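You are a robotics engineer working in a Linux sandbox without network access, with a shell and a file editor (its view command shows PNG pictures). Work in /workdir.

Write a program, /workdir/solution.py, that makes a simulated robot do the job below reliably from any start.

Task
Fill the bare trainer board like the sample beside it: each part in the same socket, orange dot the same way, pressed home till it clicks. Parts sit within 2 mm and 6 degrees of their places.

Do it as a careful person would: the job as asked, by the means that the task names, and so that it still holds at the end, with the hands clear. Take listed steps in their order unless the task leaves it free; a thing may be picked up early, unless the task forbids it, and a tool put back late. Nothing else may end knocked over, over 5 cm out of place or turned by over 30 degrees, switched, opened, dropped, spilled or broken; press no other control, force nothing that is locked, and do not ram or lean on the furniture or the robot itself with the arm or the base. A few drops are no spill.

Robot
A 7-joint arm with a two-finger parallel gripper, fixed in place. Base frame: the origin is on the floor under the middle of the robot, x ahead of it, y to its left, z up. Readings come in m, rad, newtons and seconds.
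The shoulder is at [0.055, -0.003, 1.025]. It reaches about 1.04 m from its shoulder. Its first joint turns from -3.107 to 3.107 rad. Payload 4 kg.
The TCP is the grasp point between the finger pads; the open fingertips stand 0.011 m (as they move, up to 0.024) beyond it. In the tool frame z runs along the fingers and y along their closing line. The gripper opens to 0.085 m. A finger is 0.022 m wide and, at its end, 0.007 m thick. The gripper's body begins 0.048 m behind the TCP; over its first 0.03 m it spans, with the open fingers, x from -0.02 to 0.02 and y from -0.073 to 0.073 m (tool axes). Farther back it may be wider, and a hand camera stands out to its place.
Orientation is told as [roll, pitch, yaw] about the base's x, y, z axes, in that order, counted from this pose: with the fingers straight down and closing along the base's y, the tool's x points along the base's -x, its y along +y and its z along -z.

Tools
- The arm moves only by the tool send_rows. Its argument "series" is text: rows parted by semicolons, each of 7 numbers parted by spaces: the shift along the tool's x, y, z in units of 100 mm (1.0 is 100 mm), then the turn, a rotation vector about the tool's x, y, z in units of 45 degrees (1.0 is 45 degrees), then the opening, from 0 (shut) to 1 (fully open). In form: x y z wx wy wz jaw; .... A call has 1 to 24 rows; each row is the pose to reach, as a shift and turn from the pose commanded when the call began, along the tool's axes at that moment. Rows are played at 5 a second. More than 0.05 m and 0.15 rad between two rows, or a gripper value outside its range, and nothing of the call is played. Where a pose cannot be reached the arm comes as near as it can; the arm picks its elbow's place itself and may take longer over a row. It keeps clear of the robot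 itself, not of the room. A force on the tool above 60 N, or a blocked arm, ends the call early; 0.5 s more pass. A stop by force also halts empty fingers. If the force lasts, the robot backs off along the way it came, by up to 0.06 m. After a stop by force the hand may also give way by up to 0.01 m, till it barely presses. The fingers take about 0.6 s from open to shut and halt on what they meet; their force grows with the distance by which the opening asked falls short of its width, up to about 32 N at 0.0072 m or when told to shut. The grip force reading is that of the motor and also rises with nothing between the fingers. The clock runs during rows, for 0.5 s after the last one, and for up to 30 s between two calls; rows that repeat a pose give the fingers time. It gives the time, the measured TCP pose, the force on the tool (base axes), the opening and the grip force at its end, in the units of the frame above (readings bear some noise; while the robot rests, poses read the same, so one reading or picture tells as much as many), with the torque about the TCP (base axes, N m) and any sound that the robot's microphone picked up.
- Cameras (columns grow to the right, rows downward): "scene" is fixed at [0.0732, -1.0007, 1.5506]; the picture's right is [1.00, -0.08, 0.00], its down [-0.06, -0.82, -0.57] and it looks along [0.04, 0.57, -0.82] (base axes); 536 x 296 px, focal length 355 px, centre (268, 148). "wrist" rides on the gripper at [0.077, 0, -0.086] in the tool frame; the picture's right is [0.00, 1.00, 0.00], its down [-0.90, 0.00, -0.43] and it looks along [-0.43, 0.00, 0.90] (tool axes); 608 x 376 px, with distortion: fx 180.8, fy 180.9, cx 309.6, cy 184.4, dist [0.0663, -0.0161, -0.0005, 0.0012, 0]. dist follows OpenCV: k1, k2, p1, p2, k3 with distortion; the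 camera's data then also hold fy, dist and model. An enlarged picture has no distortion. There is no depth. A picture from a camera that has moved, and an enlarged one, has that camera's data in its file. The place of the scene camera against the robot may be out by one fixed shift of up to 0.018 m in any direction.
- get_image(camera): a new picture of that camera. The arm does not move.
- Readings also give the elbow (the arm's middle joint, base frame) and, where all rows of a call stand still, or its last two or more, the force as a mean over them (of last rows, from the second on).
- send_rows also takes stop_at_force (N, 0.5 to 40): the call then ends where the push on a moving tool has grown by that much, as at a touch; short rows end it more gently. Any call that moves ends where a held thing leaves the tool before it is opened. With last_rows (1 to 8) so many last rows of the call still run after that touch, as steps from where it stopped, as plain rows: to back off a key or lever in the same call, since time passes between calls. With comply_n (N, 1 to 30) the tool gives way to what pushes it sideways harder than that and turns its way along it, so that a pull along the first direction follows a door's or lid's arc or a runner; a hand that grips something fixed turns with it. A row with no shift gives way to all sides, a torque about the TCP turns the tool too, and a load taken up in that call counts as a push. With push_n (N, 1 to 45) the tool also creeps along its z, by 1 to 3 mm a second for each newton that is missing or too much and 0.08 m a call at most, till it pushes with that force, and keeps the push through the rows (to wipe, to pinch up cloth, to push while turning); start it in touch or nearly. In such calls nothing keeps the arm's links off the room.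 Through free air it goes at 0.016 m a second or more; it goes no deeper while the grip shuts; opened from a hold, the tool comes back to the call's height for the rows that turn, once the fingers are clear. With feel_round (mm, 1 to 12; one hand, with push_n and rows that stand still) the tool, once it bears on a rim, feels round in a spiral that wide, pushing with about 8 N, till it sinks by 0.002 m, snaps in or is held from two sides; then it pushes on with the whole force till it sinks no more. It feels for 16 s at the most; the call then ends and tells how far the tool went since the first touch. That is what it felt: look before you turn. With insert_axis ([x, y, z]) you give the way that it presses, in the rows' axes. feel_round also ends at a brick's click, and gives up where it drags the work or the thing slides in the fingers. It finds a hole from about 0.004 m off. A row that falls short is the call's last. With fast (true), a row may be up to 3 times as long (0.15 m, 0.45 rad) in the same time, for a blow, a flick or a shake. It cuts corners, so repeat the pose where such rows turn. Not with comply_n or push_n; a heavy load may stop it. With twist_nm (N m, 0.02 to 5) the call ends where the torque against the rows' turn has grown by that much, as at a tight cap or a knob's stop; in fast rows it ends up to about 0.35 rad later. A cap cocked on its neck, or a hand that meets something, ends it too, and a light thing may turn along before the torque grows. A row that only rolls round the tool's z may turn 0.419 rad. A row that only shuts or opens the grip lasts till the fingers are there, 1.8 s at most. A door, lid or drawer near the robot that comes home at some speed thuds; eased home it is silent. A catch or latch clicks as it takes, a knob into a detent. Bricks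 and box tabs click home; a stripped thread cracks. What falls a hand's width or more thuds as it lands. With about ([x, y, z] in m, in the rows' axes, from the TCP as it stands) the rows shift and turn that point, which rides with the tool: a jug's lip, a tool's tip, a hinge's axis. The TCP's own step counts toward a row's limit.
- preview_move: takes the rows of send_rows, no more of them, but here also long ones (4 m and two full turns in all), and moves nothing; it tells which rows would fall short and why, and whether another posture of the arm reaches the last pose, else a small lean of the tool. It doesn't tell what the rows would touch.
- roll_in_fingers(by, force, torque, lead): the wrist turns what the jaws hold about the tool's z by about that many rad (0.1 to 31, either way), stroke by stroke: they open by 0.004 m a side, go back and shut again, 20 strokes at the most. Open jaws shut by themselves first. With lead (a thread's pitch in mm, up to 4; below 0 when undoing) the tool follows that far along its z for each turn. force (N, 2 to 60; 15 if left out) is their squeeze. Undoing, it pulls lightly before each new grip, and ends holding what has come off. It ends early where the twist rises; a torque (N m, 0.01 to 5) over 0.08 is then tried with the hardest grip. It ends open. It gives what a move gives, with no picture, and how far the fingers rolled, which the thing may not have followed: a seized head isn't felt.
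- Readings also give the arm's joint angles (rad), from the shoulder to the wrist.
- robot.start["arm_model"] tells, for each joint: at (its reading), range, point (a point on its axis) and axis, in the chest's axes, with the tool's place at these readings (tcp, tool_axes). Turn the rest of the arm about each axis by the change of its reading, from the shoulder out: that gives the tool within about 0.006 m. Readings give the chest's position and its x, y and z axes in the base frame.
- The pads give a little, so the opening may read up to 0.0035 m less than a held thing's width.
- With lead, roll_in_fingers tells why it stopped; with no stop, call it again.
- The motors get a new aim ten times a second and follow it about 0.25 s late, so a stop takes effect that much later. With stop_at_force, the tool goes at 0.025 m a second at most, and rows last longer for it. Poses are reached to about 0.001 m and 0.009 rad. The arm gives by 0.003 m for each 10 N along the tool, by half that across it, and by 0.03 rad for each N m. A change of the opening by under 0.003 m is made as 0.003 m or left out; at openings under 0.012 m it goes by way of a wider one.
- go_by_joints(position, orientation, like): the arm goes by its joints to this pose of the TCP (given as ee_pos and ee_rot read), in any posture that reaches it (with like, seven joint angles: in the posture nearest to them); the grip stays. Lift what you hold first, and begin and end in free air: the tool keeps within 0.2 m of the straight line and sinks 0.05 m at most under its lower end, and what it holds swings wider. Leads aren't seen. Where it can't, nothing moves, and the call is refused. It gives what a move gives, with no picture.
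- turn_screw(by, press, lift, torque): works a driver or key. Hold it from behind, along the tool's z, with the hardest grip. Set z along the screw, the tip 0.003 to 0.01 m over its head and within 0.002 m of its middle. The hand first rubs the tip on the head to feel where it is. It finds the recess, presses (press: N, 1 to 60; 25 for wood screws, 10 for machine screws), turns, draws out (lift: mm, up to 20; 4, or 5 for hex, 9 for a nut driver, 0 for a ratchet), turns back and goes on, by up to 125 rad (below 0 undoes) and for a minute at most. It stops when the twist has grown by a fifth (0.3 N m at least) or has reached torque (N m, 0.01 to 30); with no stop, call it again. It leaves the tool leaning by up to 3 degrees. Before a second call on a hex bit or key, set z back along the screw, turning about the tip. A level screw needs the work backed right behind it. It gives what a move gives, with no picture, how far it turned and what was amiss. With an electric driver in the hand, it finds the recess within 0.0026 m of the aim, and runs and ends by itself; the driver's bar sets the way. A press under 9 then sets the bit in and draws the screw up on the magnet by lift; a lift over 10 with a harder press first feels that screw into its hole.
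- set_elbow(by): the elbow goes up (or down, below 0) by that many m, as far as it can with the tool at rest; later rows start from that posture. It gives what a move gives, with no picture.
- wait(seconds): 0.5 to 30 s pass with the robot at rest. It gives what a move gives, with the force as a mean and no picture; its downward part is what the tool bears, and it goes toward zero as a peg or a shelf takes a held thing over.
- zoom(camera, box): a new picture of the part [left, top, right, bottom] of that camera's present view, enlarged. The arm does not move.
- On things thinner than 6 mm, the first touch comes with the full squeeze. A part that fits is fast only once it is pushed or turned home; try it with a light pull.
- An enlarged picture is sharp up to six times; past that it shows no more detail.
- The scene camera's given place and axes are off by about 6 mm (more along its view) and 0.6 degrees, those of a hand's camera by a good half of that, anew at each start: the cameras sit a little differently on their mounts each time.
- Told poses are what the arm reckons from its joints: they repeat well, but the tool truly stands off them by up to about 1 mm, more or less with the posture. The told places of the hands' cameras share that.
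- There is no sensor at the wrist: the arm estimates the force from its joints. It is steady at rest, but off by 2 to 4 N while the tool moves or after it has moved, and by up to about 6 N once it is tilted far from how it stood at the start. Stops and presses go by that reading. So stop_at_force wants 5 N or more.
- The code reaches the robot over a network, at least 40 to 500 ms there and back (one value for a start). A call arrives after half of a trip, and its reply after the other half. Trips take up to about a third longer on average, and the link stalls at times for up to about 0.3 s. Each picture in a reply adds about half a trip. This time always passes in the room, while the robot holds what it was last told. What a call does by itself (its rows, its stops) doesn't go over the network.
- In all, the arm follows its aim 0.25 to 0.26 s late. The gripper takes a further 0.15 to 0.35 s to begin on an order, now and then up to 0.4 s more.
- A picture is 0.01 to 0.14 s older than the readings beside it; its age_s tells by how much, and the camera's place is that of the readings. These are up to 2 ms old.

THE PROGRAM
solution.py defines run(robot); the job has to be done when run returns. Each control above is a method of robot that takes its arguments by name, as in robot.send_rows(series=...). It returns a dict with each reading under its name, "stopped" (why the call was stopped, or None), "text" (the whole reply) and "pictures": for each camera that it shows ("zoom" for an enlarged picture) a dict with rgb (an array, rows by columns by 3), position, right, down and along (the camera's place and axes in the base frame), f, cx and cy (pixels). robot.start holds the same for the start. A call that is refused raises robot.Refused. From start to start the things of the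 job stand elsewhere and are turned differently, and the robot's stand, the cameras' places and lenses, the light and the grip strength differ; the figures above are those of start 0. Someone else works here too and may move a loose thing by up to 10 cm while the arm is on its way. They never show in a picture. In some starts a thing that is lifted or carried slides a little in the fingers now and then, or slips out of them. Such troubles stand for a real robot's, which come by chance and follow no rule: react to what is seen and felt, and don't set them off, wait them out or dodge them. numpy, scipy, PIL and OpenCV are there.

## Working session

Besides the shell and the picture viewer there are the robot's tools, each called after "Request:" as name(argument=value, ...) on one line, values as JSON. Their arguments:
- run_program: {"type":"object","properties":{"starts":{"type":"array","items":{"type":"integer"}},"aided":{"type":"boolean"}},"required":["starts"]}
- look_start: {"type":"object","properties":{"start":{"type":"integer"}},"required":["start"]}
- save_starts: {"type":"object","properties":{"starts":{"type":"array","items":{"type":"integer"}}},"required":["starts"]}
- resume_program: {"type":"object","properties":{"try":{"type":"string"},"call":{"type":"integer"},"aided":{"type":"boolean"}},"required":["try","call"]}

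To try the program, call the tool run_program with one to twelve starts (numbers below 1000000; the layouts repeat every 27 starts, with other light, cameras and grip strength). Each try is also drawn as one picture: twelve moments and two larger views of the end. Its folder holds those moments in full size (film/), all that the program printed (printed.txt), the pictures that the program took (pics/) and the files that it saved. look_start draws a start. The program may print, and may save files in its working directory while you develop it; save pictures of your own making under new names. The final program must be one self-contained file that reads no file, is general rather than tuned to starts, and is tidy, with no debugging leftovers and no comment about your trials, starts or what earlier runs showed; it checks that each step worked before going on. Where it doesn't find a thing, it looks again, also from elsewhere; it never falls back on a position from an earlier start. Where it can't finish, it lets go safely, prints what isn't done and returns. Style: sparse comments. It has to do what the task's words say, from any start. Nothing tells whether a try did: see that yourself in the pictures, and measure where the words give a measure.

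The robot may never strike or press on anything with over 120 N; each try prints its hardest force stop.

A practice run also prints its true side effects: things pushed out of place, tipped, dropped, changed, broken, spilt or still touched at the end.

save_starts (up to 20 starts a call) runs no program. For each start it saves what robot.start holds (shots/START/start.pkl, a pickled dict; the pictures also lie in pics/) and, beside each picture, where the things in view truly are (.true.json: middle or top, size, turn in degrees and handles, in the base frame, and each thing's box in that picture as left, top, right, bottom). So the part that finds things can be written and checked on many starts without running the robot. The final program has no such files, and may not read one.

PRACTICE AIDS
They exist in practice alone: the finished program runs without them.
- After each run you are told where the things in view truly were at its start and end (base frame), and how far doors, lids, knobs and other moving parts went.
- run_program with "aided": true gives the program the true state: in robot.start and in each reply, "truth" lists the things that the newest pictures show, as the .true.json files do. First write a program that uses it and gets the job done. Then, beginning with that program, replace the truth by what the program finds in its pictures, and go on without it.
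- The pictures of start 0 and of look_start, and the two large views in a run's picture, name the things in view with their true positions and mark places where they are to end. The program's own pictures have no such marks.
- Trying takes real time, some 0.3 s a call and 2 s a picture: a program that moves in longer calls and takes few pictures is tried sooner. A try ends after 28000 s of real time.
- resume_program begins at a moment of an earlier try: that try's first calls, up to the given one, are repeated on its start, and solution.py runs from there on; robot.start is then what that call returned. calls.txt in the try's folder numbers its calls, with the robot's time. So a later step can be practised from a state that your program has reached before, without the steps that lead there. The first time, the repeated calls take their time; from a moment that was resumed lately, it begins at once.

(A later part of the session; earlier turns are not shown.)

Request:
run_program(starts=[0,1,3,6], aided=true)

```text
start 0: the program ran to its end; ended at 1955 s after 1441 calls; force stops 0; side effects: trainer battery on the floor; picture: runs/014_start0/film.png
truly, at the start (base frame, m): white ceramic chip middle [0.313, -0.502, 0.766], turned 159.0 degrees; purple boot chip middle [0.198, -0.569, 0.766], turned -69.0 degrees; black carrier chip middle [0.335, -0.651, 0.766], turned 54.0 degrees; battery module middle [0.259, -0.514, 0.767], turned 153.0 degrees; lamp bar middle [0.083, -0.764, 0.767], turned 175.0 degrees; clock oscillator middle [0.236, -0.697, 0.767], turned 64.0 degrees; switch block middle [0.31, -0.562, 0.767], turned 84.0 degrees; tape relay middle [0.245, -0.613, 0.767], turned -79.0 degrees; digit display middle [0.286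, -0.644, 0.767], turned -7.0 degrees; digit display middle [0.214, -0.747, 0.767], turned 47.0 degrees; bare trainer board middle [0.04, -0.585, 0.771], turned 180.0 degrees; debug probe middle [0.346, -0.728, 0.764], turned 180.0 degrees
truly, at the end (base frame, m): white ceramic chip middle [0.107, -0.606, 0.769], turned 175.0 degrees; purple boot chip middle [0.041, -0.612, 0.784], turned 177.0 degrees; black carrier chip middle [0.006, -0.612, 0.784], turned 177.0 degrees; lamp bar middle [0.016, -0.674, 0.773], turned 178.0 degrees; clock oscillator middle [0.244, -0.7, 0.767], turned 66.0 degrees; switch block middle [0.045, -0.542, 0.788], turned 179.0 degrees; tape relay middle [0.03, -0.545, 0.785], turned 176.0 degrees; digit display middle [0.202, -0.584, 0.766], turned 35.0 degrees; digit display middle [0.216, -0.748, 0.767], turned 54.0 degrees; bare trainer board middle [0.026, -0.581, 0.771], turned 176.0 degrees; flux brush middle [0.04, -0.719, 0.766], turned 180.0 degrees; finished sample board middle [-0.153, -0.566, 0.776], turned 175.0 degrees; dead logic chip middle [-0.07, -0.745, 0.768], turned 175.0 degrees; scrap tray middle [-0.09, -0.745, 0.77], turned 180.0 degrees; dead logic chip middle [-0.09, -0.747, 0.768], turned -179.0 degrees; dead logic chip middle [-0.11, -0.749, 0.768], turned -173.0 degrees
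again: the socket of the white chip is not clear
Trying again: row 1 steps farther than a row can; nothing moved
Trying again: the socket of the white chip is not clear
Trying again: row 1 steps farther than a row can; nothing moved
Trying again: row 1 steps farther than a row can; nothing moved
Trying again: row 1 steps farther than a row can; nothing moved
Trying again: the white chip is not in its socket
Trying again: the switch block is not in its socket
Trying again: row 1 steps farther than a row can; nothing moved
Trying again: row 1 steps farther than a row can; nothing moved
Trying again: row 1 steps farther than a row can; nothing moved
Trying again: row 1 steps farther than a row can; nothing moved
Trying again: row 1 steps farther than a row can; nothing moved
Trying again: row 1 steps farther than a row can; nothing moved
Trying again: row 1 steps farther than a row can; nothing moved
Trying again: row 1 steps farther than a row can; nothing moved
Trying again: row 1 steps farther than a row can; nothing moved
Trying again: row 1 steps farther than a row can; nothing moved
Trying again: row 1 steps farther than a row can; nothing moved
Trying again: row 1 steps farther than a row can; nothing moved
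Trying again: row 1 steps farther than a row can; nothing moved
Trying again: row 1 steps farther than a row can; nothing moved
Trying again: row 1 steps farther than a row can; nothing moved
Trying again: row 1 steps farther than a row can; nothing moved
Trying again: row 1 steps farther than a row can; nothing moved
Trying again: row 1 steps farther than a row can; nothing moved
Trying again: row 1 steps farther than a row can; nothing moved
Trying again: row 1 steps farther than a row can; nothing moved
Trying again: row 1 steps farther than a row can; nothing moved
Trying again: row 1 steps farther than a row can; nothing moved
Trying again: row 1 steps farther than a row can; nothing moved
Trying again: row 1 steps farther than a row can; nothing moved
Trying again: row 1 steps farther than a row can; nothing moved
Trying again: row 1 steps farther than a row can; nothing moved
Trying again: row 1 steps farther than a row can; nothing moved
Trying again: row 1 steps farther than a row can; nothing moved
Trying again: row 1 steps farther than a row can; nothing moved
Trying again: row 1 steps farther than a row can; nothing moved
Not done: not in place: digit display, digit display, switch block, oscillator, lamp bar, battery module, white chip

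start 1: the program ran to its end; ended at 1666 s after 1115 calls; force stops 0; side effects: trainer digit on the floor; picture: runs/014_start1/film.png
truly, at the start (base frame, m): white ceramic chip middle [0.16, -0.709, 0.766], turned 133.0 degrees; purple boot chip middle [0.155, -0.606, 0.766], turned 153.0 degrees; black carrier chip middle [0.227, -0.587, 0.766], turned -159.0 degrees; battery module middle [0.196, -0.511, 0.767], turned 95.0 degrees; lamp bar middle [0.347, -0.575, 0.767], turned -166.0 degrees; clock oscillator middle [0.35, -0.517, 0.767], turned -122.0 degrees; switch block middle [0.288, -0.501, 0.767], turned 3.0 degrees; tape relay middle [0.229, -0.736, 0.767], turned -161.0 degrees; digit display middle [0.135, -0.448, 0.767], turned 14.0 degrees; digit display middle [0.23, -0.494, 0.767], turned -179.0 degrees; finished sample board middle [-0.134, -0.565, 0.776], turned 176.0 degrees; bare trainer board middle [0.04, -0.535, 0.771], turned 180.0 degrees; flux brush middle [0.04, -0.669, 0.766], turned -180.0 degrees; dead logic chip middle [-0.07, -0.695, 0.768], turned 175.0 degrees; dead logic chip middle [-0.09, -0.697, 0.768], turned -179.0 degrees; scrap tray middle [-0.09, -0.695, 0.77], turned 180.0 degrees
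truly, at the end (base frame, m): white ceramic chip middle [0.092, -0.559, 0.784], turned -180.0 degrees; purple boot chip middle [0.07, -0.648, 0.766], turned 148.0 degrees; black carrier chip middle [0.022, -0.567, 0.784], turned 180.0 degrees; battery module middle [0.143, -0.576, 0.767], turned 52.0 degrees; lamp bar middle [0.248, -0.561, 0.767], turned -138.0 degrees; clock oscillator middle [0.136, -0.527, 0.766], turned -99.0 degrees; switch block middle [0.069, -0.499, 0.785], turned 180.0 degrees; tape relay middle [0.229, -0.736, 0.767], turned -161.0 degrees; digit display middle [-0.014, -0.499, 0.785], turned 179.0 degrees; bare trainer board middle [0.04, -0.535, 0.771], turned -180.0 degrees; flux brush middle [0.04, -0.676, 0.766], turned 175.0 degrees; finished sample board middle [-0.134, -0.565, 0.776], turned 176.0 degrees; scrap tray middle [-0.09, -0.695, 0.77], turned 180.0 degrees; glass dish middle [-0.19, -0.71, 0.772], turned 180.0 degrees; adapter board middle [-0.13, -0.78, 0.765], turned -172.0 degrees; debug probe middle [0.346, -0.678, 0.764], turned 180.0 degrees
Trying again: forced drop
Trying again: the arm was stopped: stopped in row 7: the force on the tool changed by as much as was asked; the commanded pose now lies on the row's line, as far along as the tool got
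Trying again: row 1 steps farther than a row can; nothing moved
Trying again: forced drop
Trying again: forced drop
Trying again: row 1 steps farther than a row can; nothing moved
Trying again: forced drop
Trying again: row 1 steps farther than a row can; nothing moved
Trying again: the fingers did not close on the battery module
Trying again: the fingers did not close on the white chip
Trying again: forced drop
Trying again: row 1 steps farther than a row can; nothing moved
Trying again: the purple chip is no longer where it was
Trying again: row 1 steps farther than a row can; nothing moved
Trying again: the fingers did not close on the white chip
Trying again: row 1 steps farther than a row can; nothing moved
Trying again: row 1 steps farther than a row can; nothing moved
Trying again: row 1 steps farther than a row can; nothing moved
Trying again: row 1 steps farther than a row can; nothing moved
Trying again: row 1 steps farther than a row can; nothing moved
Trying again: row 1 steps farther than a row can; nothing moved
Trying again: row 1 steps farther than a row can; nothing moved
Trying again: row 1 steps farther than a row can; nothing moved
Trying again: row 1 steps farther than a row can; nothing moved
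Trying again: row 1 steps farther than a row can; nothing moved
Trying again: the fingers did not close on the purple chip
Trying again: row 1 steps farther than a row can; nothing moved
Trying again: row 1 steps farther than a row can; nothing moved
Trying again: row 1 steps farther than a row can; nothing moved
Trying again: row 1 steps farther than a row can; nothing moved
Trying again: row 1 steps farther than a row can; nothing moved
Trying again: row 1 steps farther than a row can; nothing moved
Trying again: row 1 steps farther than a row can; nothing moved
Not done: not in place: digit display, relay, oscillator, lamp bar, battery module, purple chip

start 3: the program ran to its end; ended at 1853 s after 1125 calls; force stops 0; side effects: none; picture: runs/014_start3/film.png
truly, at the start (base frame, m): white ceramic chip middle [0.219, -0.47, 0.766], turned -81.0 degrees; purple boot chip middle [0.211, -0.397, 0.766], turned 91.0 degrees; black carrier chip middle [0.153, -0.431, 0.766], turned 54.0 degrees; battery module middle [0.059, -0.579, 0.767], turned -113.0 degrees; lamp bar middle [0.111, -0.577, 0.767], turned -120.0 degrees; clock oscillator middle [0.163, -0.694, 0.767], turned 104.0 degrees; switch block middle [0.16, -0.385, 0.767], turned -43.0 degrees; tape relay middle [0.169, -0.566, 0.767], turned -24.0 degrees; digit display middle [0.179, -0.649, 0.767], turned -140.0 degrees; digit display middle [0.15, -0.475, 0.767], turned -61.0 degrees; finished sample board middle [-0.137, -0.499, 0.776], turned 177.0 degrees; bare trainer board middle [0.04, -0.485, 0.771], turned 180.0 degrees; dead logic chip middle [-0.11, -0.649, 0.768], turned -173.0 degrees; dead logic chip middle [-0.09, -0.647, 0.768], turned -179.0 degrees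; scrap tray middle [-0.09, -0.645, 0.77], turned 180.0 degrees; dead logic chip middle [-0.07, -0.645, 0.768], turned 175.0 degrees
truly, at the end (base frame, m): white ceramic chip middle [0.092, -0.505, 0.786], turned -179.0 degrees; purple boot chip middle [0.146, -0.471, 0.769], turned 151.0 degrees; black carrier chip middle [0.214, -0.519, 0.766], turned -168.0 degrees; battery module middle [0.052, -0.59, 0.769], turned 110.0 degrees; lamp bar middle [-0.012, -0.487, 0.785], turned -180.0 degrees; clock oscillator middle [0.096, -0.449, 0.785], turned -180.0 degrees; switch block middle [0.164, -0.575, 0.767], turned 35.0 degrees; tape relay middle [0.132, -0.459, 0.767], turned 69.0 degrees; digit display middle [-0.014, -0.449, 0.785], turned 180.0 degrees; digit display middle [0.014, -0.449, 0.785], turned -180.0 degrees; bare trainer board middle [0.04, -0.485, 0.771], turned -180.0 degrees; flux brush middle [0.04, -0.617, 0.766], turned -176.0 degrees; finished sample board middle [-0.137, -0.499, 0.776], turned 177.0 degrees; scrap tray middle [-0.09, -0.645, 0.77], turned 180.0 degrees; glass dish middle [-0.19, -0.66, 0.772], turned 180.0 degrees; adapter board middle [-0.13, -0.73, 0.765], turned -172.0 degrees
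ed; the commanded pose now lies on the row's line, as far along as the tool got
Trying again: forced drop
Trying again: forced drop
Trying again: row 1 steps farther than a row can; nothing moved
Trying again: the arm was stopped: stopped in row 7: the force on the tool changed by as much as was asked; the commanded pose now lies on the row's line, as far along as the tool got
Trying again: forced drop
Trying again: row 1 steps farther than a row can; nothing moved
Trying again: the black chip is no longer where it was
Trying again: the white chip has moved
Trying again: the arm was stopped: stopped in row 5: the force on the tool changed by as much as was asked; the commanded pose now lies on the row's line, as far along as the tool got
Trying again: the purple chip is no longer where it was
Trying again: the white chip is not in its socket
Trying again: the arm was stopped: stopped in row 5: the force on the tool changed by as much as was asked; the commanded pose now lies on the row's line, as far along as the tool got
Trying again: row 1 steps farther than a row can; nothing moved
Trying again: row 1 steps farther than a row can; nothing moved
Trying again: the arm was stopped: stopped in row 6: the force on the tool changed by as much as was asked; the commanded pose now lies on the row's line, as far along as the tool got
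Trying again: the fingers did not close on the relay
Trying again: row 1 steps farther than a row can; nothing moved
Trying again: the purple chip is no longer where it was
Trying again: the purple chip is no longer where it was
Trying again: the purple chip is no longer where it was
Trying again: the purple chip is no longer where it was
Trying again: the purple chip is no longer where it was
Trying again: the purple chip is no longer where it was
Trying again: the purple chip is no longer where it was
Trying again: the purple chip is no longer where it was
Trying again: the purple chip is no longer where it was
Trying again: the purple chip is no longer where it was
Trying again: the purple chip is no longer where it was
Trying again: row 1 steps farther than a row can; nothing moved
Trying again: row 1 steps farther than a row can; nothing moved
Trying again: row 1 steps farther than a row can; nothing moved
Trying again: row 1 steps farther than a row can; nothing moved
Trying again: row 1 steps farther than a row can; nothing moved
Not done: not in place: relay, switch block, battery module, black chip, purple chip, white chip

start 6: the program ran to its end; ended at 1313 s after 933 calls; force stops 0; side effects: none; picture: runs/014_start6/film.png
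truly, at the start (base frame, m): white ceramic chip middle [0.234, -0.608, 0.766], turned 112.0 degrees; purple boot chip middle [0.238, -0.712, 0.766], turned -156.0 degrees; black carrier chip middle [0.14, -0.439, 0.766], turned 97.0 degrees; battery module middle [0.096, -0.622, 0.767], turned -11.0 degrees; lamp bar middle [0.191, -0.539, 0.767], turned -55.0 degrees; clock oscillator middle [0.336, -0.53, 0.767], turned 42.0 degrees; switch block middle [0.277, -0.439, 0.767], turned 78.0 degrees; tape relay middle [0.291, -0.615, 0.767], turned -101.0 degrees; digit display middle [0.152, -0.605, 0.767], turned -38.0 degrees; digit display middle [0.205, -0.481, 0.767], turned 75.0 degrees; bare trainer board middle [0.04, -0.535, 0.771], turned 180.0 degrees; flux brush middle [0.04, -0.669, 0.766], turned 180.0 degrees; debug probe middle [0.346, -0.678, 0.764], turned 180.0 degrees; finished sample board middle [-0.132, -0.519, 0.776], turned 180.0 degrees
truly, at the end (base frame, m): white ceramic chip middle [0.092, -0.559, 0.784], turned -179.0 degrees; purple boot chip middle [0.057, -0.565, 0.784], turned -180.0 degrees; black carrier chip middle [0.022, -0.567, 0.784], turned -180.0 degrees; battery module middle [-0.012, -0.575, 0.785], turned -180.0 degrees; lamp bar middle [-0.012, -0.537, 0.785], turned -180.0 degrees; clock oscillator middle [0.275, -0.487, 0.767], turned -15.0 degrees; switch block middle [0.207, -0.46, 0.767], turned -3.0 degrees; tape relay middle [0.042, -0.499, 0.785], turned -180.0 degrees; digit display middle [-0.014, -0.499, 0.785], turned -180.0 degrees; digit display middle [0.177, -0.501, 0.766], turned -145.0 degrees; bare trainer board middle [0.04, -0.535, 0.771], turned -180.0 degrees; finished sample board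 middle [-0.132, -0.519, 0.776], turned 180.0 degrees; flux brush middle [0.04, -0.669, 0.766], turned 180.0 degrees; dead logic chip middle [-0.07, -0.695, 0.768], turned 175.0 degrees; dead logic chip middle [-0.09, -0.697, 0.768], turned -179.0 degrees; scrap tray middle [-0.09, -0.695, 0.77], turned 180.0 degrees
Trying again: forced drop
Trying again: forced drop
Trying again: forced drop
Trying again: row 1 steps farther than a row can; nothing moved
Trying again: row 1 steps farther than a row can; nothing moved
Trying again: forced drop
Trying again: the fingers did not close on the switch block
Trying again: the fingers did not close on the oscillator
Trying again: the fingers did not close on the switch block
Trying again: the fingers did not close on the relay
Trying again: forced drop
Trying again: the fingers did not close on the oscillator
Trying again: row 1 steps farther than a row can; nothing moved
Trying again: row 1 steps farther than a row can; nothing moved
Trying again: the fingers did not close on the lamp bar
Trying again: row 1 steps farther than a row can; nothing moved
Trying again: row 1 steps farther than a row can; nothing moved
Trying again: the arm was stopped: the part slipped out
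Trying again: row 1 steps farther than a row can; nothing moved
Trying again: row 1 steps farther than a row can; nothing moved
Trying again: row 1 steps farther than a row can; nothing moved
Trying again: row 1 steps farther than a row can; nothing moved
Trying again: row 1 steps farther than a row can; nothing moved
Trying again: row 1 steps farther than a row can; nothing moved
Trying again: row 1 steps farther than a row can; nothing moved
Trying again: row 1 steps farther than a row can; nothing moved
Trying again: row 1 steps farther than a row can; nothing moved
Trying again: row 1 steps farther than a row can; nothing moved
Trying again: row 1 steps farther than a row can; nothing moved
Trying again: row 1 steps farther than a row can; nothing moved
Trying again: row 1 steps farther than a row can; nothing moved
Not done: not in place: digit display, switch block, oscillator
```

```bash
cd /workdir/runs; head -5 014_start6/log.txt | cut -c1-250; grep -n "SHORT" 014_start6/log.txt | cut -c1-400 | head -5; awk '/DROP/{c++} c>=1' 014_start6/log.txt | grep -v " V[0-9]" | cut -c1-230 | head -120
```

```text
   4.0  send_rows ['stopped', 'text', 'time', 'ee_pos', 'ee_rot', 'ft_force', 'moment', 'finger_gap', 'grasp_force', 'joint angles', 'elbow', "joints allow a turn about the tool's z of", 'chest position', 'chest axes', 'truth', 'pictures']
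   4.0  get_image ['stopped', 'text', 'taken', 'truth', 'pictures']
   4.0  V1 1 tool P([  41.5 -519.1 1021.2] y87.8 t179.9) 
   4.0  > calibrate P([  39.7 -539.2  781.7] y-180.0 t0.0) call 2
   7.7    send_rows ['stopped', 'text', 'time', 'ee_pos', 'ee_rot', 'ft_force', 'moment', 'finger_gap', 'grasp_force', 'joint angles', 'elbow', "joints allow a turn about the tool's z of", 'chest position', 'chest axes', 'truth', 'pictures']
166: 378.1      SHORT time: 378.1|ee_pos: [0.1565, -0.4354, 0.9251]|ee_rot: [-0.007, 0.002, 0.73]|ft_force: [-0.9, 0.4, 0.5]|moment: [0.05, -0.26, -0.04]|finger_gap: 0.0|grasp_force: 17.1|joint angles: [-0.653, 1.389, 2.096, 1.728, 1.855, -2.047, -3.056]|elbow: [0.381, -0.264, 1.0951]|out of reach, approached as far as t
167: 378.9      SHORT time: 378.9|ee_pos: [0.1562, -0.4344, 0.9251]|ee_rot: [-0.007, 0.0, 0.721]|ft_force: [-0.5, -0.4, -0.2]|moment: [0.2, -0.19, -0.04]|finger_gap: 0.0|grasp_force: 17.7|joint angles: [-0.651, 1.389, 2.098, 1.731, 1.857, -2.047, -3.061]|elbow: [0.381, -0.263, 1.0957]|out of reach, approached as far as t
169: 380.0      SHORT time: 380.0|ee_pos: [0.1551, -0.4347, 0.9249]|ee_rot: [-0.007, 0.0, 0.721]|ft_force: [0.5, -0.3, 0.4]|moment: [0.15, -0.08, -0.07]|finger_gap: 0.0|grasp_force: 17.1|joint angles: [-0.654, 1.388, 2.096, 1.731, 1.857, -2.047, -3.06]|elbow: [0.3799, -0.2641, 1.0961]|out of reach, approached as far as t
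173: 393.3      SHORT time: 393.3|ee_pos: [0.1598, -0.4329, 0.8556]|ee_rot: [0.0, -0.004, 0.719]|ft_force: [-0.4, -0.1, 1.5]|moment: [0.2, -0.25, 0.18]|finger_gap: 0.0|grasp_force: 17.9|joint angles: [-0.649, 1.552, 2.066, 1.819, 1.724, -2.049, -3.056]|elbow: [0.386, -0.266, 1.0268]|out of reach, approached as far as the
174: 394.1      SHORT time: 394.1|ee_pos: [0.1598, -0.4316, 0.8559]|ee_rot: [0.0, -0.005, 0.711]|ft_force: [-0.7, 0.4, -0.3]|moment: [0.0, -0.34, 0.0]|finger_gap: 0.0|grasp_force: 17.4|joint angles: [-0.648, 1.55, 2.065, 1.822, 1.726, -2.049, -3.061]|elbow: [0.3872, -0.266, 1.028]|out of reach, approached as far as the a
 185.9    DROP lamp bar lean 29.999999999999996
 185.9  ! insert Trouble('forced drop')
 185.9  > retrieve lamp @P([  91.8 -543.3  816.2] y59.9 t29.8) call 140
 185.9    > hunt lamp @P([  91.8 -543.3  816.2] y59.9 t29.8) call 140
 216.7      FIT lamp @P([ 141.2 -567.6  772.6] y-113.5 t3.5) score 0.80 onboard [ 98.4 -32.2 -14.7] ('err', array([1.2, 0.1, 0.6]), 'true tilt', 0, 'yaw', 66.0)
 216.7    < hunt lamp @P([ 141.2 -567.6  772.6] y-113.5 t3.5)
 216.7  > locate oscil@P([ 337.5 -529.9  773.6] y-138.2 t0.0) call 163
 222.7  < locate [oscil@P([ 337.  -530.1  773.6] y-138.5 t0.0), []]
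 222.7  > pick oscil@P([ 337.  -530.1  773.6] y-138.5 t0.0) G(c0.0 q1 open23.0 s4 heldP([ 0.  0. 15.] y90.0 t180.0)) call 165
 230.5    > close_on oscil@P([ 336.6 -529.6  773.6] y-138.5 t0.0) G(c0.0 q1 open23.0 s4 heldP([ 0.  0. 15.] y90.0 t180.0)) 0 call 169
 236.7  > insert 4 call 174
 241.6    DROP oscillator lean 0.0
 241.6  ! insert Trouble('forced drop')
 241.6  > retrieve oscil@P([ 233.9 -517.3  814.7] y-78.9 t0.2) call 177
 241.6    > hunt oscil@P([ 233.9 -517.3  814.7] y-78.9 t0.2) call 177
 277.0      FIT oscil@P([ 278.2 -523.2  773. ] y-108.5 t3.2) score 0.34 onboard [235.4  11.9 -14.3] ('err', array([ 0.9, -0. ,  1. ]), 'true tilt', 0, 'yaw', 69.0)
 277.0    < hunt oscil@P([ 278.2 -523.2  773. ] y-108.5 t3.2)
 277.0  > locate digit@P([ 206.4 -481.8  773.6] y-104.5 t0.0) call 201
 282.1  < locate [digit@P([ 206.2 -481.7  773.6] y-104.8 t0.0), []]
 282.1  > pick digit@P([ 206.2 -481.7  773.6] y-104.8 t0.0) G(c0.0 q1 open22.7 s0 heldP([ 0.  0. 15.] y90.0 t180.0)) call 203
 288.5    > close_on digit@P([ 205.8 -481.2  773.6] y-104.5 t0.0) G(c0.0 q1 open22.7 s0 heldP([ 0.  0. 15.] y90.0 t180.0)) 0 call 206
 294.7  > insert 0 call 211
 301.0    DROP digit display lean 29.999999999999996
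 301.0  ! insert Trouble('forced drop')
 301.0  > retrieve digit@P([ 117.2 -491.2  816.7] y-65.4 t30.2) call 214
 301.0    > hunt digit@P([ 117.2 -491.2  816.7] y-65.4 t30.2) call 214
 336.4      FIT digit@P([ 144.4 -539.5  760.6] y53.6 t179.8) score 0.65 onboard [101.8  -3.7 -16.7] ('err', array([ 1.5, -0.5, -1.4]), 'true tilt', 180, 'yaw', -125.0)
 336.4    < hunt digit@P([ 144.4 -539.5  760.6] y53.6 t179.8)
 336.4    > choose_pinch digit@P([ 144.4 -539.5  760.6] y53.6 t179.8) call 238
 336.4    < choose_pinch G(c8.1 q(1, 1) open29.0 sNone heldP([ 1.5  0.  27.6] y0.0 t12.1))
 336.4    > plan_rest digit@P([ 144.4 -539.5  760.6] y53.6 t179.8) G(c8.1 q(1, 1) open29.0 sNone heldP([ 1.5  0.  27.6] y0.0 t12.1)) call 238
 342.9    < plan_rest P([ 189.7 -493.1  782. ] y32.6 t120.0)
 346.6    > close_on digit@P([ 144.4 -539.5  760.6] y53.6 t179.8) G(c8.1 q(1, 1) open29.0 sNone heldP([ 1.5  0.  27.6] y0.0 t12.1)) 0.011 call 242
 351.4    > set_down P([ 189.7 -493.1  782. ] y32.6 t120.0) call 245
 359.6      F [0.3, -0.1, 5.0] [ 189.7 -492.7  780.8] 0.0187 18.2
 359.6      letgo joints [-0.27, 1.27, 0.86, 1.67, 0.29, 0.72, -2.07] tool P([ 189.7 -492.7  780.8] y32.6 t120.2)
 361.4  > retrieve digit@P([ 168.9 -506.4  767.5] y32.5 t107.9) call 250
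 361.4    > hunt digit@P([ 168.9 -506.4  767.5] y32.5 t107.9) call 250
 378.1      SHORT time: 378.1|ee_pos: [0.1565, -0.4354, 0.9251]|ee_rot: [-0.007, 0.002, 0.73]|ft_force: [-0.9, 0.4, 0.5]|moment: [0.05, -0.26, -0.04]|finger_gap: 0.0|grasp_force: 17.1|joint angles: [-0.653, 1.389, 2.096, 1.728, 1.
 378.9      SHORT time: 378.9|ee_pos: [0.1562, -0.4344, 0.9251]|ee_rot: [-0.007, 0.0, 0.721]|ft_force: [-0.5, -0.4, -0.2]|moment: [0.2, -0.19, -0.04]|finger_gap: 0.0|grasp_force: 17.7|joint angles: [-0.651, 1.389, 2.098, 1.731, 1.
 380.0      SHORT time: 380.0|ee_pos: [0.1551, -0.4347, 0.9249]|ee_rot: [-0.007, 0.0, 0.721]|ft_force: [0.5, -0.3, 0.4]|moment: [0.15, -0.08, -0.07]|finger_gap: 0.0|grasp_force: 17.1|joint angles: [-0.654, 1.388, 2.096, 1.731, 1.8
 393.3      SHORT time: 393.3|ee_pos: [0.1598, -0.4329, 0.8556]|ee_rot: [0.0, -0.004, 0.719]|ft_force: [-0.4, -0.1, 1.5]|moment: [0.2, -0.25, 0.18]|finger_gap: 0.0|grasp_force: 17.9|joint angles: [-0.649, 1.552, 2.066, 1.819, 1.72
 394.1      SHORT time: 394.1|ee_pos: [0.1598, -0.4316, 0.8559]|ee_rot: [0.0, -0.005, 0.711]|ft_force: [-0.7, 0.4, -0.3]|moment: [0.0, -0.34, 0.0]|finger_gap: 0.0|grasp_force: 17.4|joint angles: [-0.648, 1.55, 2.065, 1.822, 1.726,
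 395.1      SHORT time: 395.1|ee_pos: [0.1598, -0.4316, 0.8558]|ee_rot: [0.0, -0.005, 0.711]|ft_force: [-0.6, 0.5, -0.2]|moment: [0.0, -0.32, -0.01]|finger_gap: 0.0|grasp_force: 17.1|joint angles: [-0.648, 1.55, 2.065, 1.822, 1.72
 395.1      FIT digit@P([ 174.  -504.6  767.1] y-144.1 t101.3) score 0.58 onboard [135.6  33.8 -14.2] ('err', array([ 1. , -0.7,  2.1]), 'true tilt', 90, 'yaw', -145.0)
 395.1    < hunt digit@P([ 174.  -504.6  767.1] y-144.1 t101.3)
 395.1    > choose_pinch digit@P([ 174.  -504.6  767.1] y-144.1 t101.3) call 276
 395.1    < choose_pinch G(c2.6 q(1, -1) open29.4 sNone heldP([ 5.7 -0.  21.4] y179.3 t103.7))
 395.1    > plan_rest digit@P([ 174.  -504.6  767.1] y-144.1 t101.3) G(c2.6 q(1, -1) open29.4 sNone heldP([ 5.7 -0.  21.4] y179.3 t103.7)) call 276
 399.9    < plan_rest P([ 226.5 -457.5  782. ] y37.8 t120.0)
 403.8    SHORT time: 403.8|ee_pos: [0.1799, -0.5119, 0.8733]|ee_rot: [-0.11, -0.292, 0.991]|ft_force: [-0.1, 0.7, 0.3]|moment: [0.12, -0.15, -0.08]|finger_gap: 0.03|grasp_force: 0.1|joint angles: [-0.904, 1.33, 1.698, 1.337, 1.69
 403.8    > close_on digit@P([ 174.  -504.6  767.1] y-144.1 t101.3) G(c2.6 q(1, -1) open29.4 sNone heldP([ 5.7 -0.  21.4] y179.3 t103.7)) 0.011 call 280
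 404.6      SHORT time: 404.6|ee_pos: [0.1785, -0.5107, 0.87]|ee_rot: [-0.116, -0.297, 0.981]|ft_force: [-0.3, 0.4, 0.6]|moment: [0.06, -0.33, -0.05]|finger_gap: 0.03|grasp_force: 0.2|joint angles: [-0.908, 1.332, 1.691, 1.351, 1.
 405.8      SHORT time: 405.8|ee_pos: [0.176, -0.5086, 0.8637]|ee_rot: [-0.115, -0.307, 0.962]|ft_force: [0.1, 1.4, -0.2]|moment: [-0.05, -0.14, 0.11]|finger_gap: 0.03|grasp_force: 0.0|joint angles: [-0.911, 1.339, 1.681, 1.367, 1
 405.8    ! close_on Refused('row 1 steps farther than a row can; nothing moved')
 405.8  ! retrieve Refused('row 1 steps farther than a row can; nothing moved')
 405.8  > retrieve digit@P([ 174.  -504.6  767.1] y-144.1 t101.3) call 282
 405.8    > hunt digit@P([ 174.  -504.6  767.1] y-144.1 t101.3) call 282
 419.8      SHORT time: 419.8|ee_pos: [0.1597, -0.4335, 0.9259]|ee_rot: [-0.002, 0.002, 0.731]|ft_force: [0.0, -0.2, 1.2]|moment: [0.25, -0.13, -0.05]|finger_gap: 0.0|grasp_force: 18.7|joint angles: [-0.642, 1.389, 2.1, 1.726, 1.8
 419.8    ! hunt Refused('row 1 steps farther than a row can; nothing moved')
 419.8  ! retrieve Refused('row 1 steps farther than a row can; nothing moved')
 419.8  > locate relay@P([ 292.5 -615.   773.6] y79.0 t0.0) call 290
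 422.8  < locate [relay@P([ 292.5 -614.6  773.6] y79.0 t0.0), []]
 422.8  > pick relay@P([ 292.5 -614.6  773.6] y79.0 t0.0) G(c0.0 q1 open22.0 s2 heldP([ 0.  0. 15.] y90.0 t180.0)) call 292
 426.9    > close_on relay@P([ 292.7 -614.7  773.6] y79.0 t0.0) G(c0.0 q1 open22.0 s2 heldP([ 0.  0. 15.] y90.0 t180.0)) 0 call 295
 433.0  > insert 2 call 300
 437.9    DROP relay lean 0.0
 437.9  ! insert Trouble('forced drop')
 437.9  > retrieve relay@P([  96.2 -524.5  813.9] y17.1 t0.4) call 303
 437.9    > hunt relay@P([  96.2 -524.5  813.9] y17.1 t0.4) call 303
 448.7      SHORT time: 448.7|ee_pos: [0.09, -0.4534, 0.9247]|ee_rot: [-0.007, 0.0, 0.595]|ft_force: [0.4, 0.3, 0.7]|moment: [0.12, -0.01, 0.03]|finger_gap: 0.0|grasp_force: 16.6|joint angles: [-0.815, 1.391, 2.089, 1.7, 1.836, -2
 449.4      SHORT time: 449.4|ee_pos: [0.0895, -0.4526, 0.9246]|ee_rot: [-0.007, 0.0, 0.597]|ft_force: [0.1, 0.0, 1.7]|moment: [0.17, 0.02, -0.21]|finger_gap: 0.0|grasp_force: 17.5|joint angles: [-0.815, 1.389, 2.089, 1.703, 1.84,
 450.5      SHORT time: 450.5|ee_pos: [0.0884, -0.4527, 0.9245]|ee_rot: [-0.007, 0.0, 0.597]|ft_force: [0.4, 0.0, 1.4]|moment: [0.21, 0.08, -0.06]|finger_gap: 0.0|grasp_force: 16.8|joint angles: [-0.817, 1.389, 2.087, 1.702, 1.84,
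 463.6      SHORT time: 463.6|ee_pos: [0.1508, -0.4854, 0.856]|ee_rot: [0.0, 0.0, 0.813]|ft_force: [-0.2, -0.9, 1.4]|moment: [0.21, -0.29, 0.05]|finger_gap: 0.0|grasp_force: 17.8|joint angles: [-0.745, 1.553, 2.053, 1.642, 1.627, 
 464.4      SHORT time: 464.4|ee_pos: [0.1507, -0.4855, 0.8558]|ee_rot: [-0.002, -0.004, 0.815]|ft_force: [-1.1, -0.2, 1.4]|moment: [0.12, -0.35, 0.0]|finger_gap: 0.0|grasp_force: 16.9|joint angles: [-0.747, 1.553, 2.051, 1.641, 1
 465.5      SHORT time: 465.5|ee_pos: [0.1506, -0.4855, 0.8558]|ee_rot: [-0.002, -0.004, 0.815]|ft_force: [-1.1, -0.1, 1.4]|moment: [0.11, -0.34, 0.0]|finger_gap: 0.0|grasp_force: 17.0|joint angles: [-0.747, 1.553, 2.051, 1.641, 1
 465.5      FIT relay@P([ 165.3 -555.8  771.9] y44.5 t3.2) score 0.81 onboard [122.8 -20.1 -15.4] ('err', array([ 1.6,  0.3, -0.1]), 'true tilt', 0, 'yaw', -135.0)
 465.5    < hunt relay@P([ 165.3 -555.8  771.9] y44.5 t3.2)
 465.5  > locate switc@P([ 277.7 -439.3  773.6] y-101.5 t0.0) call 327
 470.1  < locate [switc@P([ 277.2 -439.1  773.6] y-101.8 t0.0), arr(1464, 3)]
 470.1  > pick switc@P([ 277.2 -439.1  773.6] y-101.8 t0.0) G(c0.0 q1 open22.0 s3 heldP([ 0.  0. 15.] y90.0 t180.0)) call 329
 473.3    SHORT time: 473.3|ee_pos: [0.2658, -0.4152, 0.8407]|ee_rot: [0.002, -0.002, 1.009]|ft_force: [-0.1, 0.5, 1.0]|moment: [-0.02, -0.15, -0.16]|finger_gap: 0.022|grasp_force: 0.1|joint angles: [-0.435, 1.59, 2.056, 1.766, 1.
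 474.0    SHORT time: 474.0|ee_pos: [0.2659, -0.4153, 0.841]|ee_rot: [0.0, -0.002, 1.009]|ft_force: [-0.1, 0.6, 1.2]|moment: [-0.04, -0.15, -0.16]|finger_gap: 0.022|grasp_force: 0.0|joint angles: [-0.435, 1.588, 2.054, 1.766, 1.65
 474.0    > close_on switc@P([ 276.4 -439.1  773.6] y-101.5 t0.0) G(c0.0 q1 open22.0 s3 heldP([ 0.  0. 15.] y90.0 t180.0)) 0 call 332
 474.9      SHORT time: 474.9|ee_pos: [0.2659, -0.4153, 0.841]|ee_rot: [0.0, -0.002, 1.009]|ft_force: [-0.2, 0.5, 1.2]|moment: [-0.02, -0.16, -0.15]|finger_gap: 0.022|grasp_force: 0.0|joint angles: [-0.435, 1.588, 2.054, 1.766, 1.
 475.7      SHORT time: 475.7|ee_pos: [0.2659, -0.4153, 0.841]|ee_rot: [0.0, -0.002, 1.009]|ft_force: [0.0, 0.5, 1.1]|moment: [-0.02, -0.15, -0.16]|finger_gap: 0.022|grasp_force: 0.1|joint angles: [-0.435, 1.588, 2.054, 1.766, 1.6
 479.3    ! close_on Trouble('the fingers did not close on the switch block')
 479.3  ! pick Trouble('the fingers did not close on the switch block')
 479.3  > locate purpl@P([ 239.6 -712.3  772.1] y24.3 t0.0) call 336
 481.7  < locate [purpl@P([ 239.6 -711.9  772.1] y24.3 t0.0), []]
 481.7  > pick purpl@P([ 239.6 -711.9  772.1] y24.3 t0.0) G(c0.5 q1 open28.0 s8 heldP([-0.3  0.  17.1] y90.0 t176.0)) call 338
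 484.5    > close_on purpl@P([ 239.2 -712.2  772.1] y24.3 t0.0) G(c0.5 q1 open28.0 s8 heldP([-0.3  0.  17.1] y90.0 t176.0)) 0 call 342
 490.9  > insert 8 call 348
 494.2    < track_board True
 496.1    > enter 8 call 351
 500.0    > press 28 call 356
 501.8      F [0.4, 3.6, 16.7] [  57.1 -564.8  807.6] 0.0175 23.3
 503.2      ** send_rows 358 snap None [-0.4, 4.7, 19.0] 0.0175
 503.2      F [-0.4, 4.7, 19.0] [  57.4 -564.6  806.5] 0.0175 23.1
 504.4      F [-1.0, 0.7, 6.3] [  57.4 -564.6  806.5] 0.0175 22.9
 504.4    letgo joints [-0.94, 1.42, 1.7, 1.49, 1.66, -1.66, -2.26] tool P([  57.4 -564.6  806.5] y90.2 t176.1)
 507.8    > is_seated 8 call 361
 507.8    < is_seated True
 507.8  > locate oscil@P([ 278.2 -523.2  773. ] y-108.5 t3.2) call 362
 510.1  < locate [oscil@P([ 277.5 -522.9  773.6] y-110.8 t0.0), []]
 510.1  > pick oscil@P([ 277.5 -522.9  773.6] y-110.8 t0.0) G(c0.0 q1 open23.0 s4 heldP([ 0.  0. 15.] y90.0 t180.0)) call 364
 512.6    SHORT time: 512.6|ee_pos: [0.2645, -0.4934, 0.8417]|ee_rot: [0.0, 0.0, 1.141]|ft_force: [0.6, -0.3, -0.1]|moment: [0.01, 0.02, -0.06]|finger_gap: 0.022|grasp_force: 0.1|joint angles: [-0.564, 1.52, 1.951, 1.503, 1.597, -
 513.4    SHORT time: 513.4|ee_pos: [0.2644, -0.4935, 0.8419]|ee_rot: [-0.002, 0.0, 1.143]|ft_force: [0.3, -0.3, 0.0]|moment: [0.02, -0.01, -0.06]|finger_gap: 0.022|grasp_force: 0.0|joint angles: [-0.564, 1.52, 1.95, 1.501, 1.597,
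 513.4    > close_on oscil@P([ 276.6 -523.   773.6] y-110.8 t0.0) G(c0.0 q1 open23.0 s4 heldP([ 0.  0. 15.] y90.0 t180.0)) 0 call 367
 514.3      SHORT time: 514.3|ee_pos: [0.2644, -0.4935, 0.8419]|ee_rot: [-0.002, 0.0, 1.143]|ft_force: [0.5, -0.3, -0.1]|moment: [0.01, 0.01, -0.06]|finger_gap: 0.022|grasp_force: 0.0|joint angles: [-0.564, 1.52, 1.95, 1.501, 1.59
 515.1      SHORT time: 515.1|ee_pos: [0.2651, -0.4933, 0.8409]|ee_rot: [0.0, 0.0, 1.143]|ft_force: [0.7, 1.0, 1.6]|moment: [0.01, -0.04, 0.06]|finger_gap: 0.022|grasp_force: 0.0|joint angles: [-0.567, 1.538, 1.972, 1.503, 1.578, 
 518.8    ! close_on Trouble('the fingers did not close on the oscillator')
 518.8  ! pick Trouble('the fingers did not close on the oscillator')
 518.8  > locate switc@P([ 276.4 -439.1  773.6] y-101.5 t0.0) call 371
 521.3  < locate [switc@P([ 277.4 -439.   773.6] y-101.8 t0.0), arr(1524, 3)]
 521.3  > pick switc@P([ 277.4 -439.   773.6] y-101.8 t0.0) G(c2.0 q1 open22.0 s3 heldP([ 0.  0. 15.] y90.0 t180.0)) call 373
 524.4    SHORT time: 524.4|ee_pos: [0.2653, -0.4153, 0.8409]|ee_rot: [-0.001, 0.0, 1.007]|ft_force: [-0.5, -1.0, 1.7]|moment: [0.34, -0.17, 0.03]|finger_gap: 0.0227|grasp_force: 0.1|joint angles: [-0.435, 1.59, 2.056, 1.77, 1.653
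 525.1    SHORT time: 525.1|ee_pos: [0.2654, -0.4153, 0.8411]|ee_rot: [0.0, 0.0, 1.007]|ft_force: [-0.7, -1.0, 1.3]|moment: [0.28, -0.24, 0.06]|finger_gap: 0.0227|grasp_force: 0.1|joint angles: [-0.435, 1.59, 2.056, 1.768, 1.653, 
 525.1    > close_on switc@P([ 276.6 -439.1  773.6] y-101.5 t0.0) G(c2.0 q1 open22.0 s3 heldP([ 0.  0. 15.] y90.0 t180.0)) 0 call 376
 526.0      SHORT time: 526.0|ee_pos: [0.2654, -0.4153, 0.8411]|ee_rot: [0.0, 0.0, 1.007]|ft_force: [-0.6, -1.0, 1.4]|moment: [0.29, -0.24, 0.06]|finger_gap: 0.0227|grasp_force: 0.0|joint angles: [-0.435, 1.588, 2.056, 1.768, 1.65
```

```bash
cd /workdir/runs; for r in 014_start0 014_start1 014_start3; do echo == $r; awk '/SHORT/{exit} {print}' $r/log.txt | grep -E "letgo|FIT|DROP|< choose_pinch|< plan_rest|  ! (close|hunt|locate|pick|set)|\*\*.*(None stop|pop)" | cut -c1-200; done; grep letgo 014_start6/log.txt | head -4
```

```text
== 014_start0
  28.1    ** send_rows 20 None stopped in row 18: the force on the tool changed by as much as was asked; the commanded pose now lies on the row's line, as far along as the tool got [0.9, -0.5, 2.9] 0.
  97.7    letgo joints [-1.79, 0.99, -0.35, 1.1, 0.33, 1.1, -0.13] tool P([  20.7 -617.6  805.8] y90.1 t179.7)
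 131.3    letgo joints [-1.79, 0.84, -0.32, 1.43, 0.3, 0.91, -0.19] tool P([  40.7 -549.5  805.7] y89.8 t179.7)
 164.0    letgo joints [-1.73, 0.98, -0.33, 1.13, 0.31, 1.08, -0.18] tool P([  55.6 -615.5  805.4] y90.3 t179.8)
 187.2    DROP white chip lean 0.0
 220.7      FIT white@P([ 152.1 -578.3  770.8] y-4.6 t8.5) score 0.51 onboard [111.8   6.3 -14.2] ('err', array([-0.2,  0.7,  0.6]), 'true tilt', 0, 'yaw', 175.0)
 250.0    DROP digit display lean 0.0
 283.1      FIT digit@P([  -1.4 -571.3  782.4] y38.3 t83.5) score 0.81 onboard [-38.4  16.9   1. ] ('err', array([-1.5, -1.2, -1.1]), 'true tilt', 90, 'yaw', -66.0)
 283.1    < choose_pinch G(c3.8 q(1, 1) open29.8 sNone heldP([ 5.   0.  24.2] y0.0 t96.5))
 290.0    < plan_rest P([ 227.6 -566.8  781.7] y34.5 t120.0)
 306.5      letgo joints [-0.3, 1.44, 1.09, 1.39, -0.09, 0.82, -1.7] tool P([ 228.  -566.8  781.9] y34.7 t119.9)
== 014_start1
  27.2    ** send_rows 20 None stopped in row 15: the force on the tool changed by as much as was asked; the commanded pose now lies on the row's line, as far along as the tool got [-1.8, 0.6, 1.7] 0.
  94.5    DROP digit display lean 29.999999999999996
 131.9      FIT digit@P([ -96.9 -505.2  769.7] y81.4 t174.2) score -0.17 onboard [-138.5   29.6   -5.9] ('err', array([-326.4,  -11.1,    7.7]), 'true tilt', 0, 'yaw', -179.0)
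 243.8      FIT digit@P([ -16.9 -668.   765.3] y-90.3 t177.4) score 0.60 onboard [ -58.4 -132.8  -10.3] ('err', array([-246.9, -173.8,    3.3]), 'true tilt', 0, 'yaw', -179.0)
 243.8    < choose_pinch G(c7.7 q(1, 1) open29.2 sNone heldP([ 1.9  0.1 25.4] y0.3 t22.5))
 250.4    < plan_rest P([ 287.3 -545.8  783.5] y61.5 t135.0)
 262.6      ** send_rows 173 None stopped in row 7: the force on the tool changed by as much as was asked; the commanded pose now lies on the row's line, as far along as the tool got [-1.0, 0.4, 1.6] 
 262.6    ! close_on Trouble("the arm was stopped: stopped in row 7: the force on the tool changed by as much as was asked; the commanded pose now lies on the row's line, as far along as the tool got"
== 014_start3
  38.9    ** send_rows 25 None stopped in row 11: the force on the tool changed by as much as was asked; the commanded pose now lies on the row's line, as far along as the tool got [-0.6, 0.8, 1.5] 0.
 101.9    DROP battery module lean 29.999999999999996
 140.5      FIT batte@P([ -17.3 -617.2  765.7] y-90.1 t145.4) score 0.69 onboard [ -58.2 -134.9  -12.3] ('err', array([-69.3, -30. ,   0.9]), 'true tilt', 90, 'yaw', 110.0)
 140.5    < choose_pinch G(c5.6 q(1, 1) open31.2 sNone heldP([ 4.3 -0.  23.2] y-0.0 t59.6))
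 147.6    < plan_rest P([ 195.5 -510.3  785.9] y33.4 t135.0)
 161.1      ** send_rows 94 None stopped in row 6: the force on the tool changed by as much as was asked; the commanded pose now lies on the row's line, as far along as the tool got [-1.6, 1.3, 0.2] 0
 161.1    ! close_on Trouble("the arm was stopped: stopped in row 6: the force on the tool changed by as much as was asked; the commanded pose now lies on the row's line, as far along as the tool got"
  93.7    letgo joints [-1.78, 0.87, -0.26, 1.35, 0.24, 0.95, -0.1] tool P([  22.4 -568.3  806.6] y90.1 t179.8)
 130.9    letgo joints [-1.82, 0.89, -0.25, 1.3, 0.24, 0.97, -0.04] tool P([ -11.6 -576.2  806.4] y90.3 t179.7)
 161.8    letgo joints [-1.65, 0.85, -0.25, 1.39, 0.24, 0.92, -0.22] tool P([  92.8 -560.   806.7] y90.5 t179.7)
 359.6      letgo joints [-0.27, 1.27, 0.86, 1.67, 0.29, 0.72, -2.07] tool P([ 189.7 -492.7  780.8] y32.6 t120.2)
```

```bash
cd /workdir/runs; for r in 014_start0 014_start1 014_start3 014_start6; do echo == $r; grep FIT $r/log.txt | sed -e 's/P(\[[^]]*\]//' -e 's/array//' | cut -c1-170 | awk '{k=$3 $(NF-2) $NF} k!=p{print} {p=k}' | head -22; done
```

```text
== 014_start0
 220.7      FIT white@ y-4.6 t8.5) score 0.51 onboard [111.8   6.3 -14.2] ('err', ([-0.2,  0.7,  0.6]), 'true tilt', 0, 'yaw', 175.0)
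 283.1      FIT digit@ y38.3 t83.5) score 0.81 onboard [-38.4  16.9   1. ] ('err', ([-1.5, -1.2, -1.1]), 'true tilt', 90, 'yaw', -66.0)
 959.8      FIT switc@ y93.0 t88.9) score 0.75 onboard [15.5 41.3  9.8] ('err', ([ 0.8, -1.7, -0.4]), 'true tilt', 84, 'yaw', -169.0)
1574.2      FIT switc@ y106.6 t94.8) score 0.75 onboard [14.1 40.6  9.5] ('err', ([ 0.4, -1.3, -0.7]), 'true tilt', 89, 'yaw', 179.0)
1633.3      FIT switc@ y103.6 t94.1) score 0.74 onboard [14.3 40.5  9.5] ('err', ([ 0.6, -0.4, -0.7]), 'true tilt', 89, 'yaw', -179.0)
1693.6      FIT switc@ y167.2 t100.5) score 0.60 onboard [15.6 41.4  6.9] ('err', ([ 0.9, -0.5, -0.2]), 'true tilt', 90, 'yaw', -180.0)
1752.2      FIT switc@ y98.7 t92.7) score 0.78 onboard [14.  38.9  9.9] ('err', ([ 0.2, -1. , -0.3]), 'true tilt', 89, 'yaw', -179.0)
1812.3      FIT switc@ y170.3 t90.8) score 0.61 onboard [15.6 38.8  8.3] ('err', ([ 0.8, -1.1,  1.1]), 'true tilt', 90, 'yaw', 179.0)
== 014_start1
 131.9      FIT digit@ y81.4 t174.2) score -0.17 onboard [-138.5   29.6   -5.9] ('err', ([-326.4,  -11.1,    7.7]), 'true tilt', 0, 'yaw', -179.0)
 323.6      FIT purpl@ y-31.3 t9.8) score 0.49 onboard [  27.5 -114.1  -15.6] ('err', ([-1. , -1.4, -1. ]), 'true tilt', 180, 'yaw', 148.0)
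 411.7      FIT lamp @ y-4.0 t29.0) score 0.52 onboard [-53.  -17.6   8.5] ('err', ([ 0.2, -0.5,  1.1]), 'true tilt', 18, 'yaw', 178.0)
 494.6      FIT oscil@ y86.8 t109.2) score 0.20 onboard [ 93.    9.9 -14.2] ('err', ([-0.7,  1.3,  0.4]), 'true tilt', 90, 'yaw', -141.0)
1336.1      FIT purpl@ y84.3 t144.4) score 0.38 onboard [-162.2   32.7   -9.3] ('err', ([-190.5,  145.1,    5.3]), 'true tilt', 180, 'yaw', 148.0)
1457.4      FIT oscil@ y-1.6 t138.4) score 0.02 onboard [ 51.  -20.6   6.9] ('err', ([-43.1, -28.4,  21.5]), 'true tilt', 90, 'yaw', -99.0)
1531.3      FIT digit@ y93.5 t61.6) score 0.10 onboard [ 47.7 -24.3   4.2] ('err', ([103.5, -60.2,  -0.2]), 'true tilt', 0, 'yaw', 179.0)
== 014_start3
 140.5      FIT batte@ y-90.1 t145.4) score 0.69 onboard [ -58.2 -134.9  -12.3] ('err', ([-69.3, -30. ,   0.9]), 'true tilt', 90, 'yaw', 110.0)
 272.2      FIT relay@ y52.8 t141.1) score 0.82 onboard [113.2  54.4 -13.5] ('err', ([21.9, 28. ,  1.7]), 'true tilt', 180, 'yaw', 68.0)
 623.5      FIT purpl@ y63.5 t8.4) score 0.23 onboard [ 96.7  21.7 -14.5] ('err', ([-9.8,  6.4, -1.3]), 'true tilt', 90, 'yaw', -28.0)
 755.2      FIT switc@ y45.1 t89.7) score 0.86 onboard [ 24.3  87.7 -15.5] ('err', ([-1.1, -0.9,  0.7]), 'true tilt', 90, 'yaw', 91.0)
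1039.2      FIT white@ y-101.3 t168.3) score 0.23 onboard [ 93.1  24.6 -15.8] ('err', ([ 43.4,  44.1, -19.6]), 'true tilt', 4, 'yaw', -179.0)
1238.3      FIT relay@ y79.6 t146.0) score 0.22 onboard [101.3  22.3  -9.3] ('err', ([11.4, -5. ,  5.9]), 'true tilt', 180, 'yaw', 69.0)
1745.7      FIT black@ y-179.3 t151.1) score 0.32 onboard [50.5 -9.5  4.6] ('err', ([-121.6,   23.6,   20.8]), 'true tilt', 180, 'yaw', -168.0)
== 014_start6
 216.7      FIT lamp @ y-113.5 t3.5) score 0.80 onboard [ 98.4 -32.2 -14.7] ('err', ([1.2, 0.1, 0.6]), 'true tilt', 0, 'yaw', 66.0)
 277.0      FIT oscil@ y-108.5 t3.2) score 0.34 onboard [235.4  11.9 -14.3] ('err', ([ 0.9, -0. ,  1. ]), 'true tilt', 0, 'yaw', 69.0)
 336.4      FIT digit@ y53.6 t179.8) score 0.65 onboard [101.8  -3.7 -16.7] ('err', ([ 1.5, -0.5, -1.4]), 'true tilt', 180, 'yaw', -125.0)
 395.1      FIT digit@ y-144.1 t101.3) score 0.58 onboard [135.6  33.8 -14.2] ('err', ([ 1. , -0.7,  2.1]), 'true tilt', 90, 'yaw', -145.0)
 465.5      FIT relay@ y44.5 t3.2) score 0.81 onboard [122.8 -20.1 -15.4] ('err', ([ 1.6,  0.3, -0.1]), 'true tilt', 0, 'yaw', -135.0)
 625.2      FIT switc@ y173.1 t3.3) score 0.81 onboard [159.2  73.8 -15.7] ('err', ([ 1. ,  1.2, -0.4]), 'true tilt', 0, 'yaw', -9.0)
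 857.9      FIT oscil@ y-129.1 t13.1) score 0.39 onboard [221.3  14.5 -13.9] ('err', ([1.7, 0.2, 1.4]), 'true tilt', 0, 'yaw', 47.0)
```

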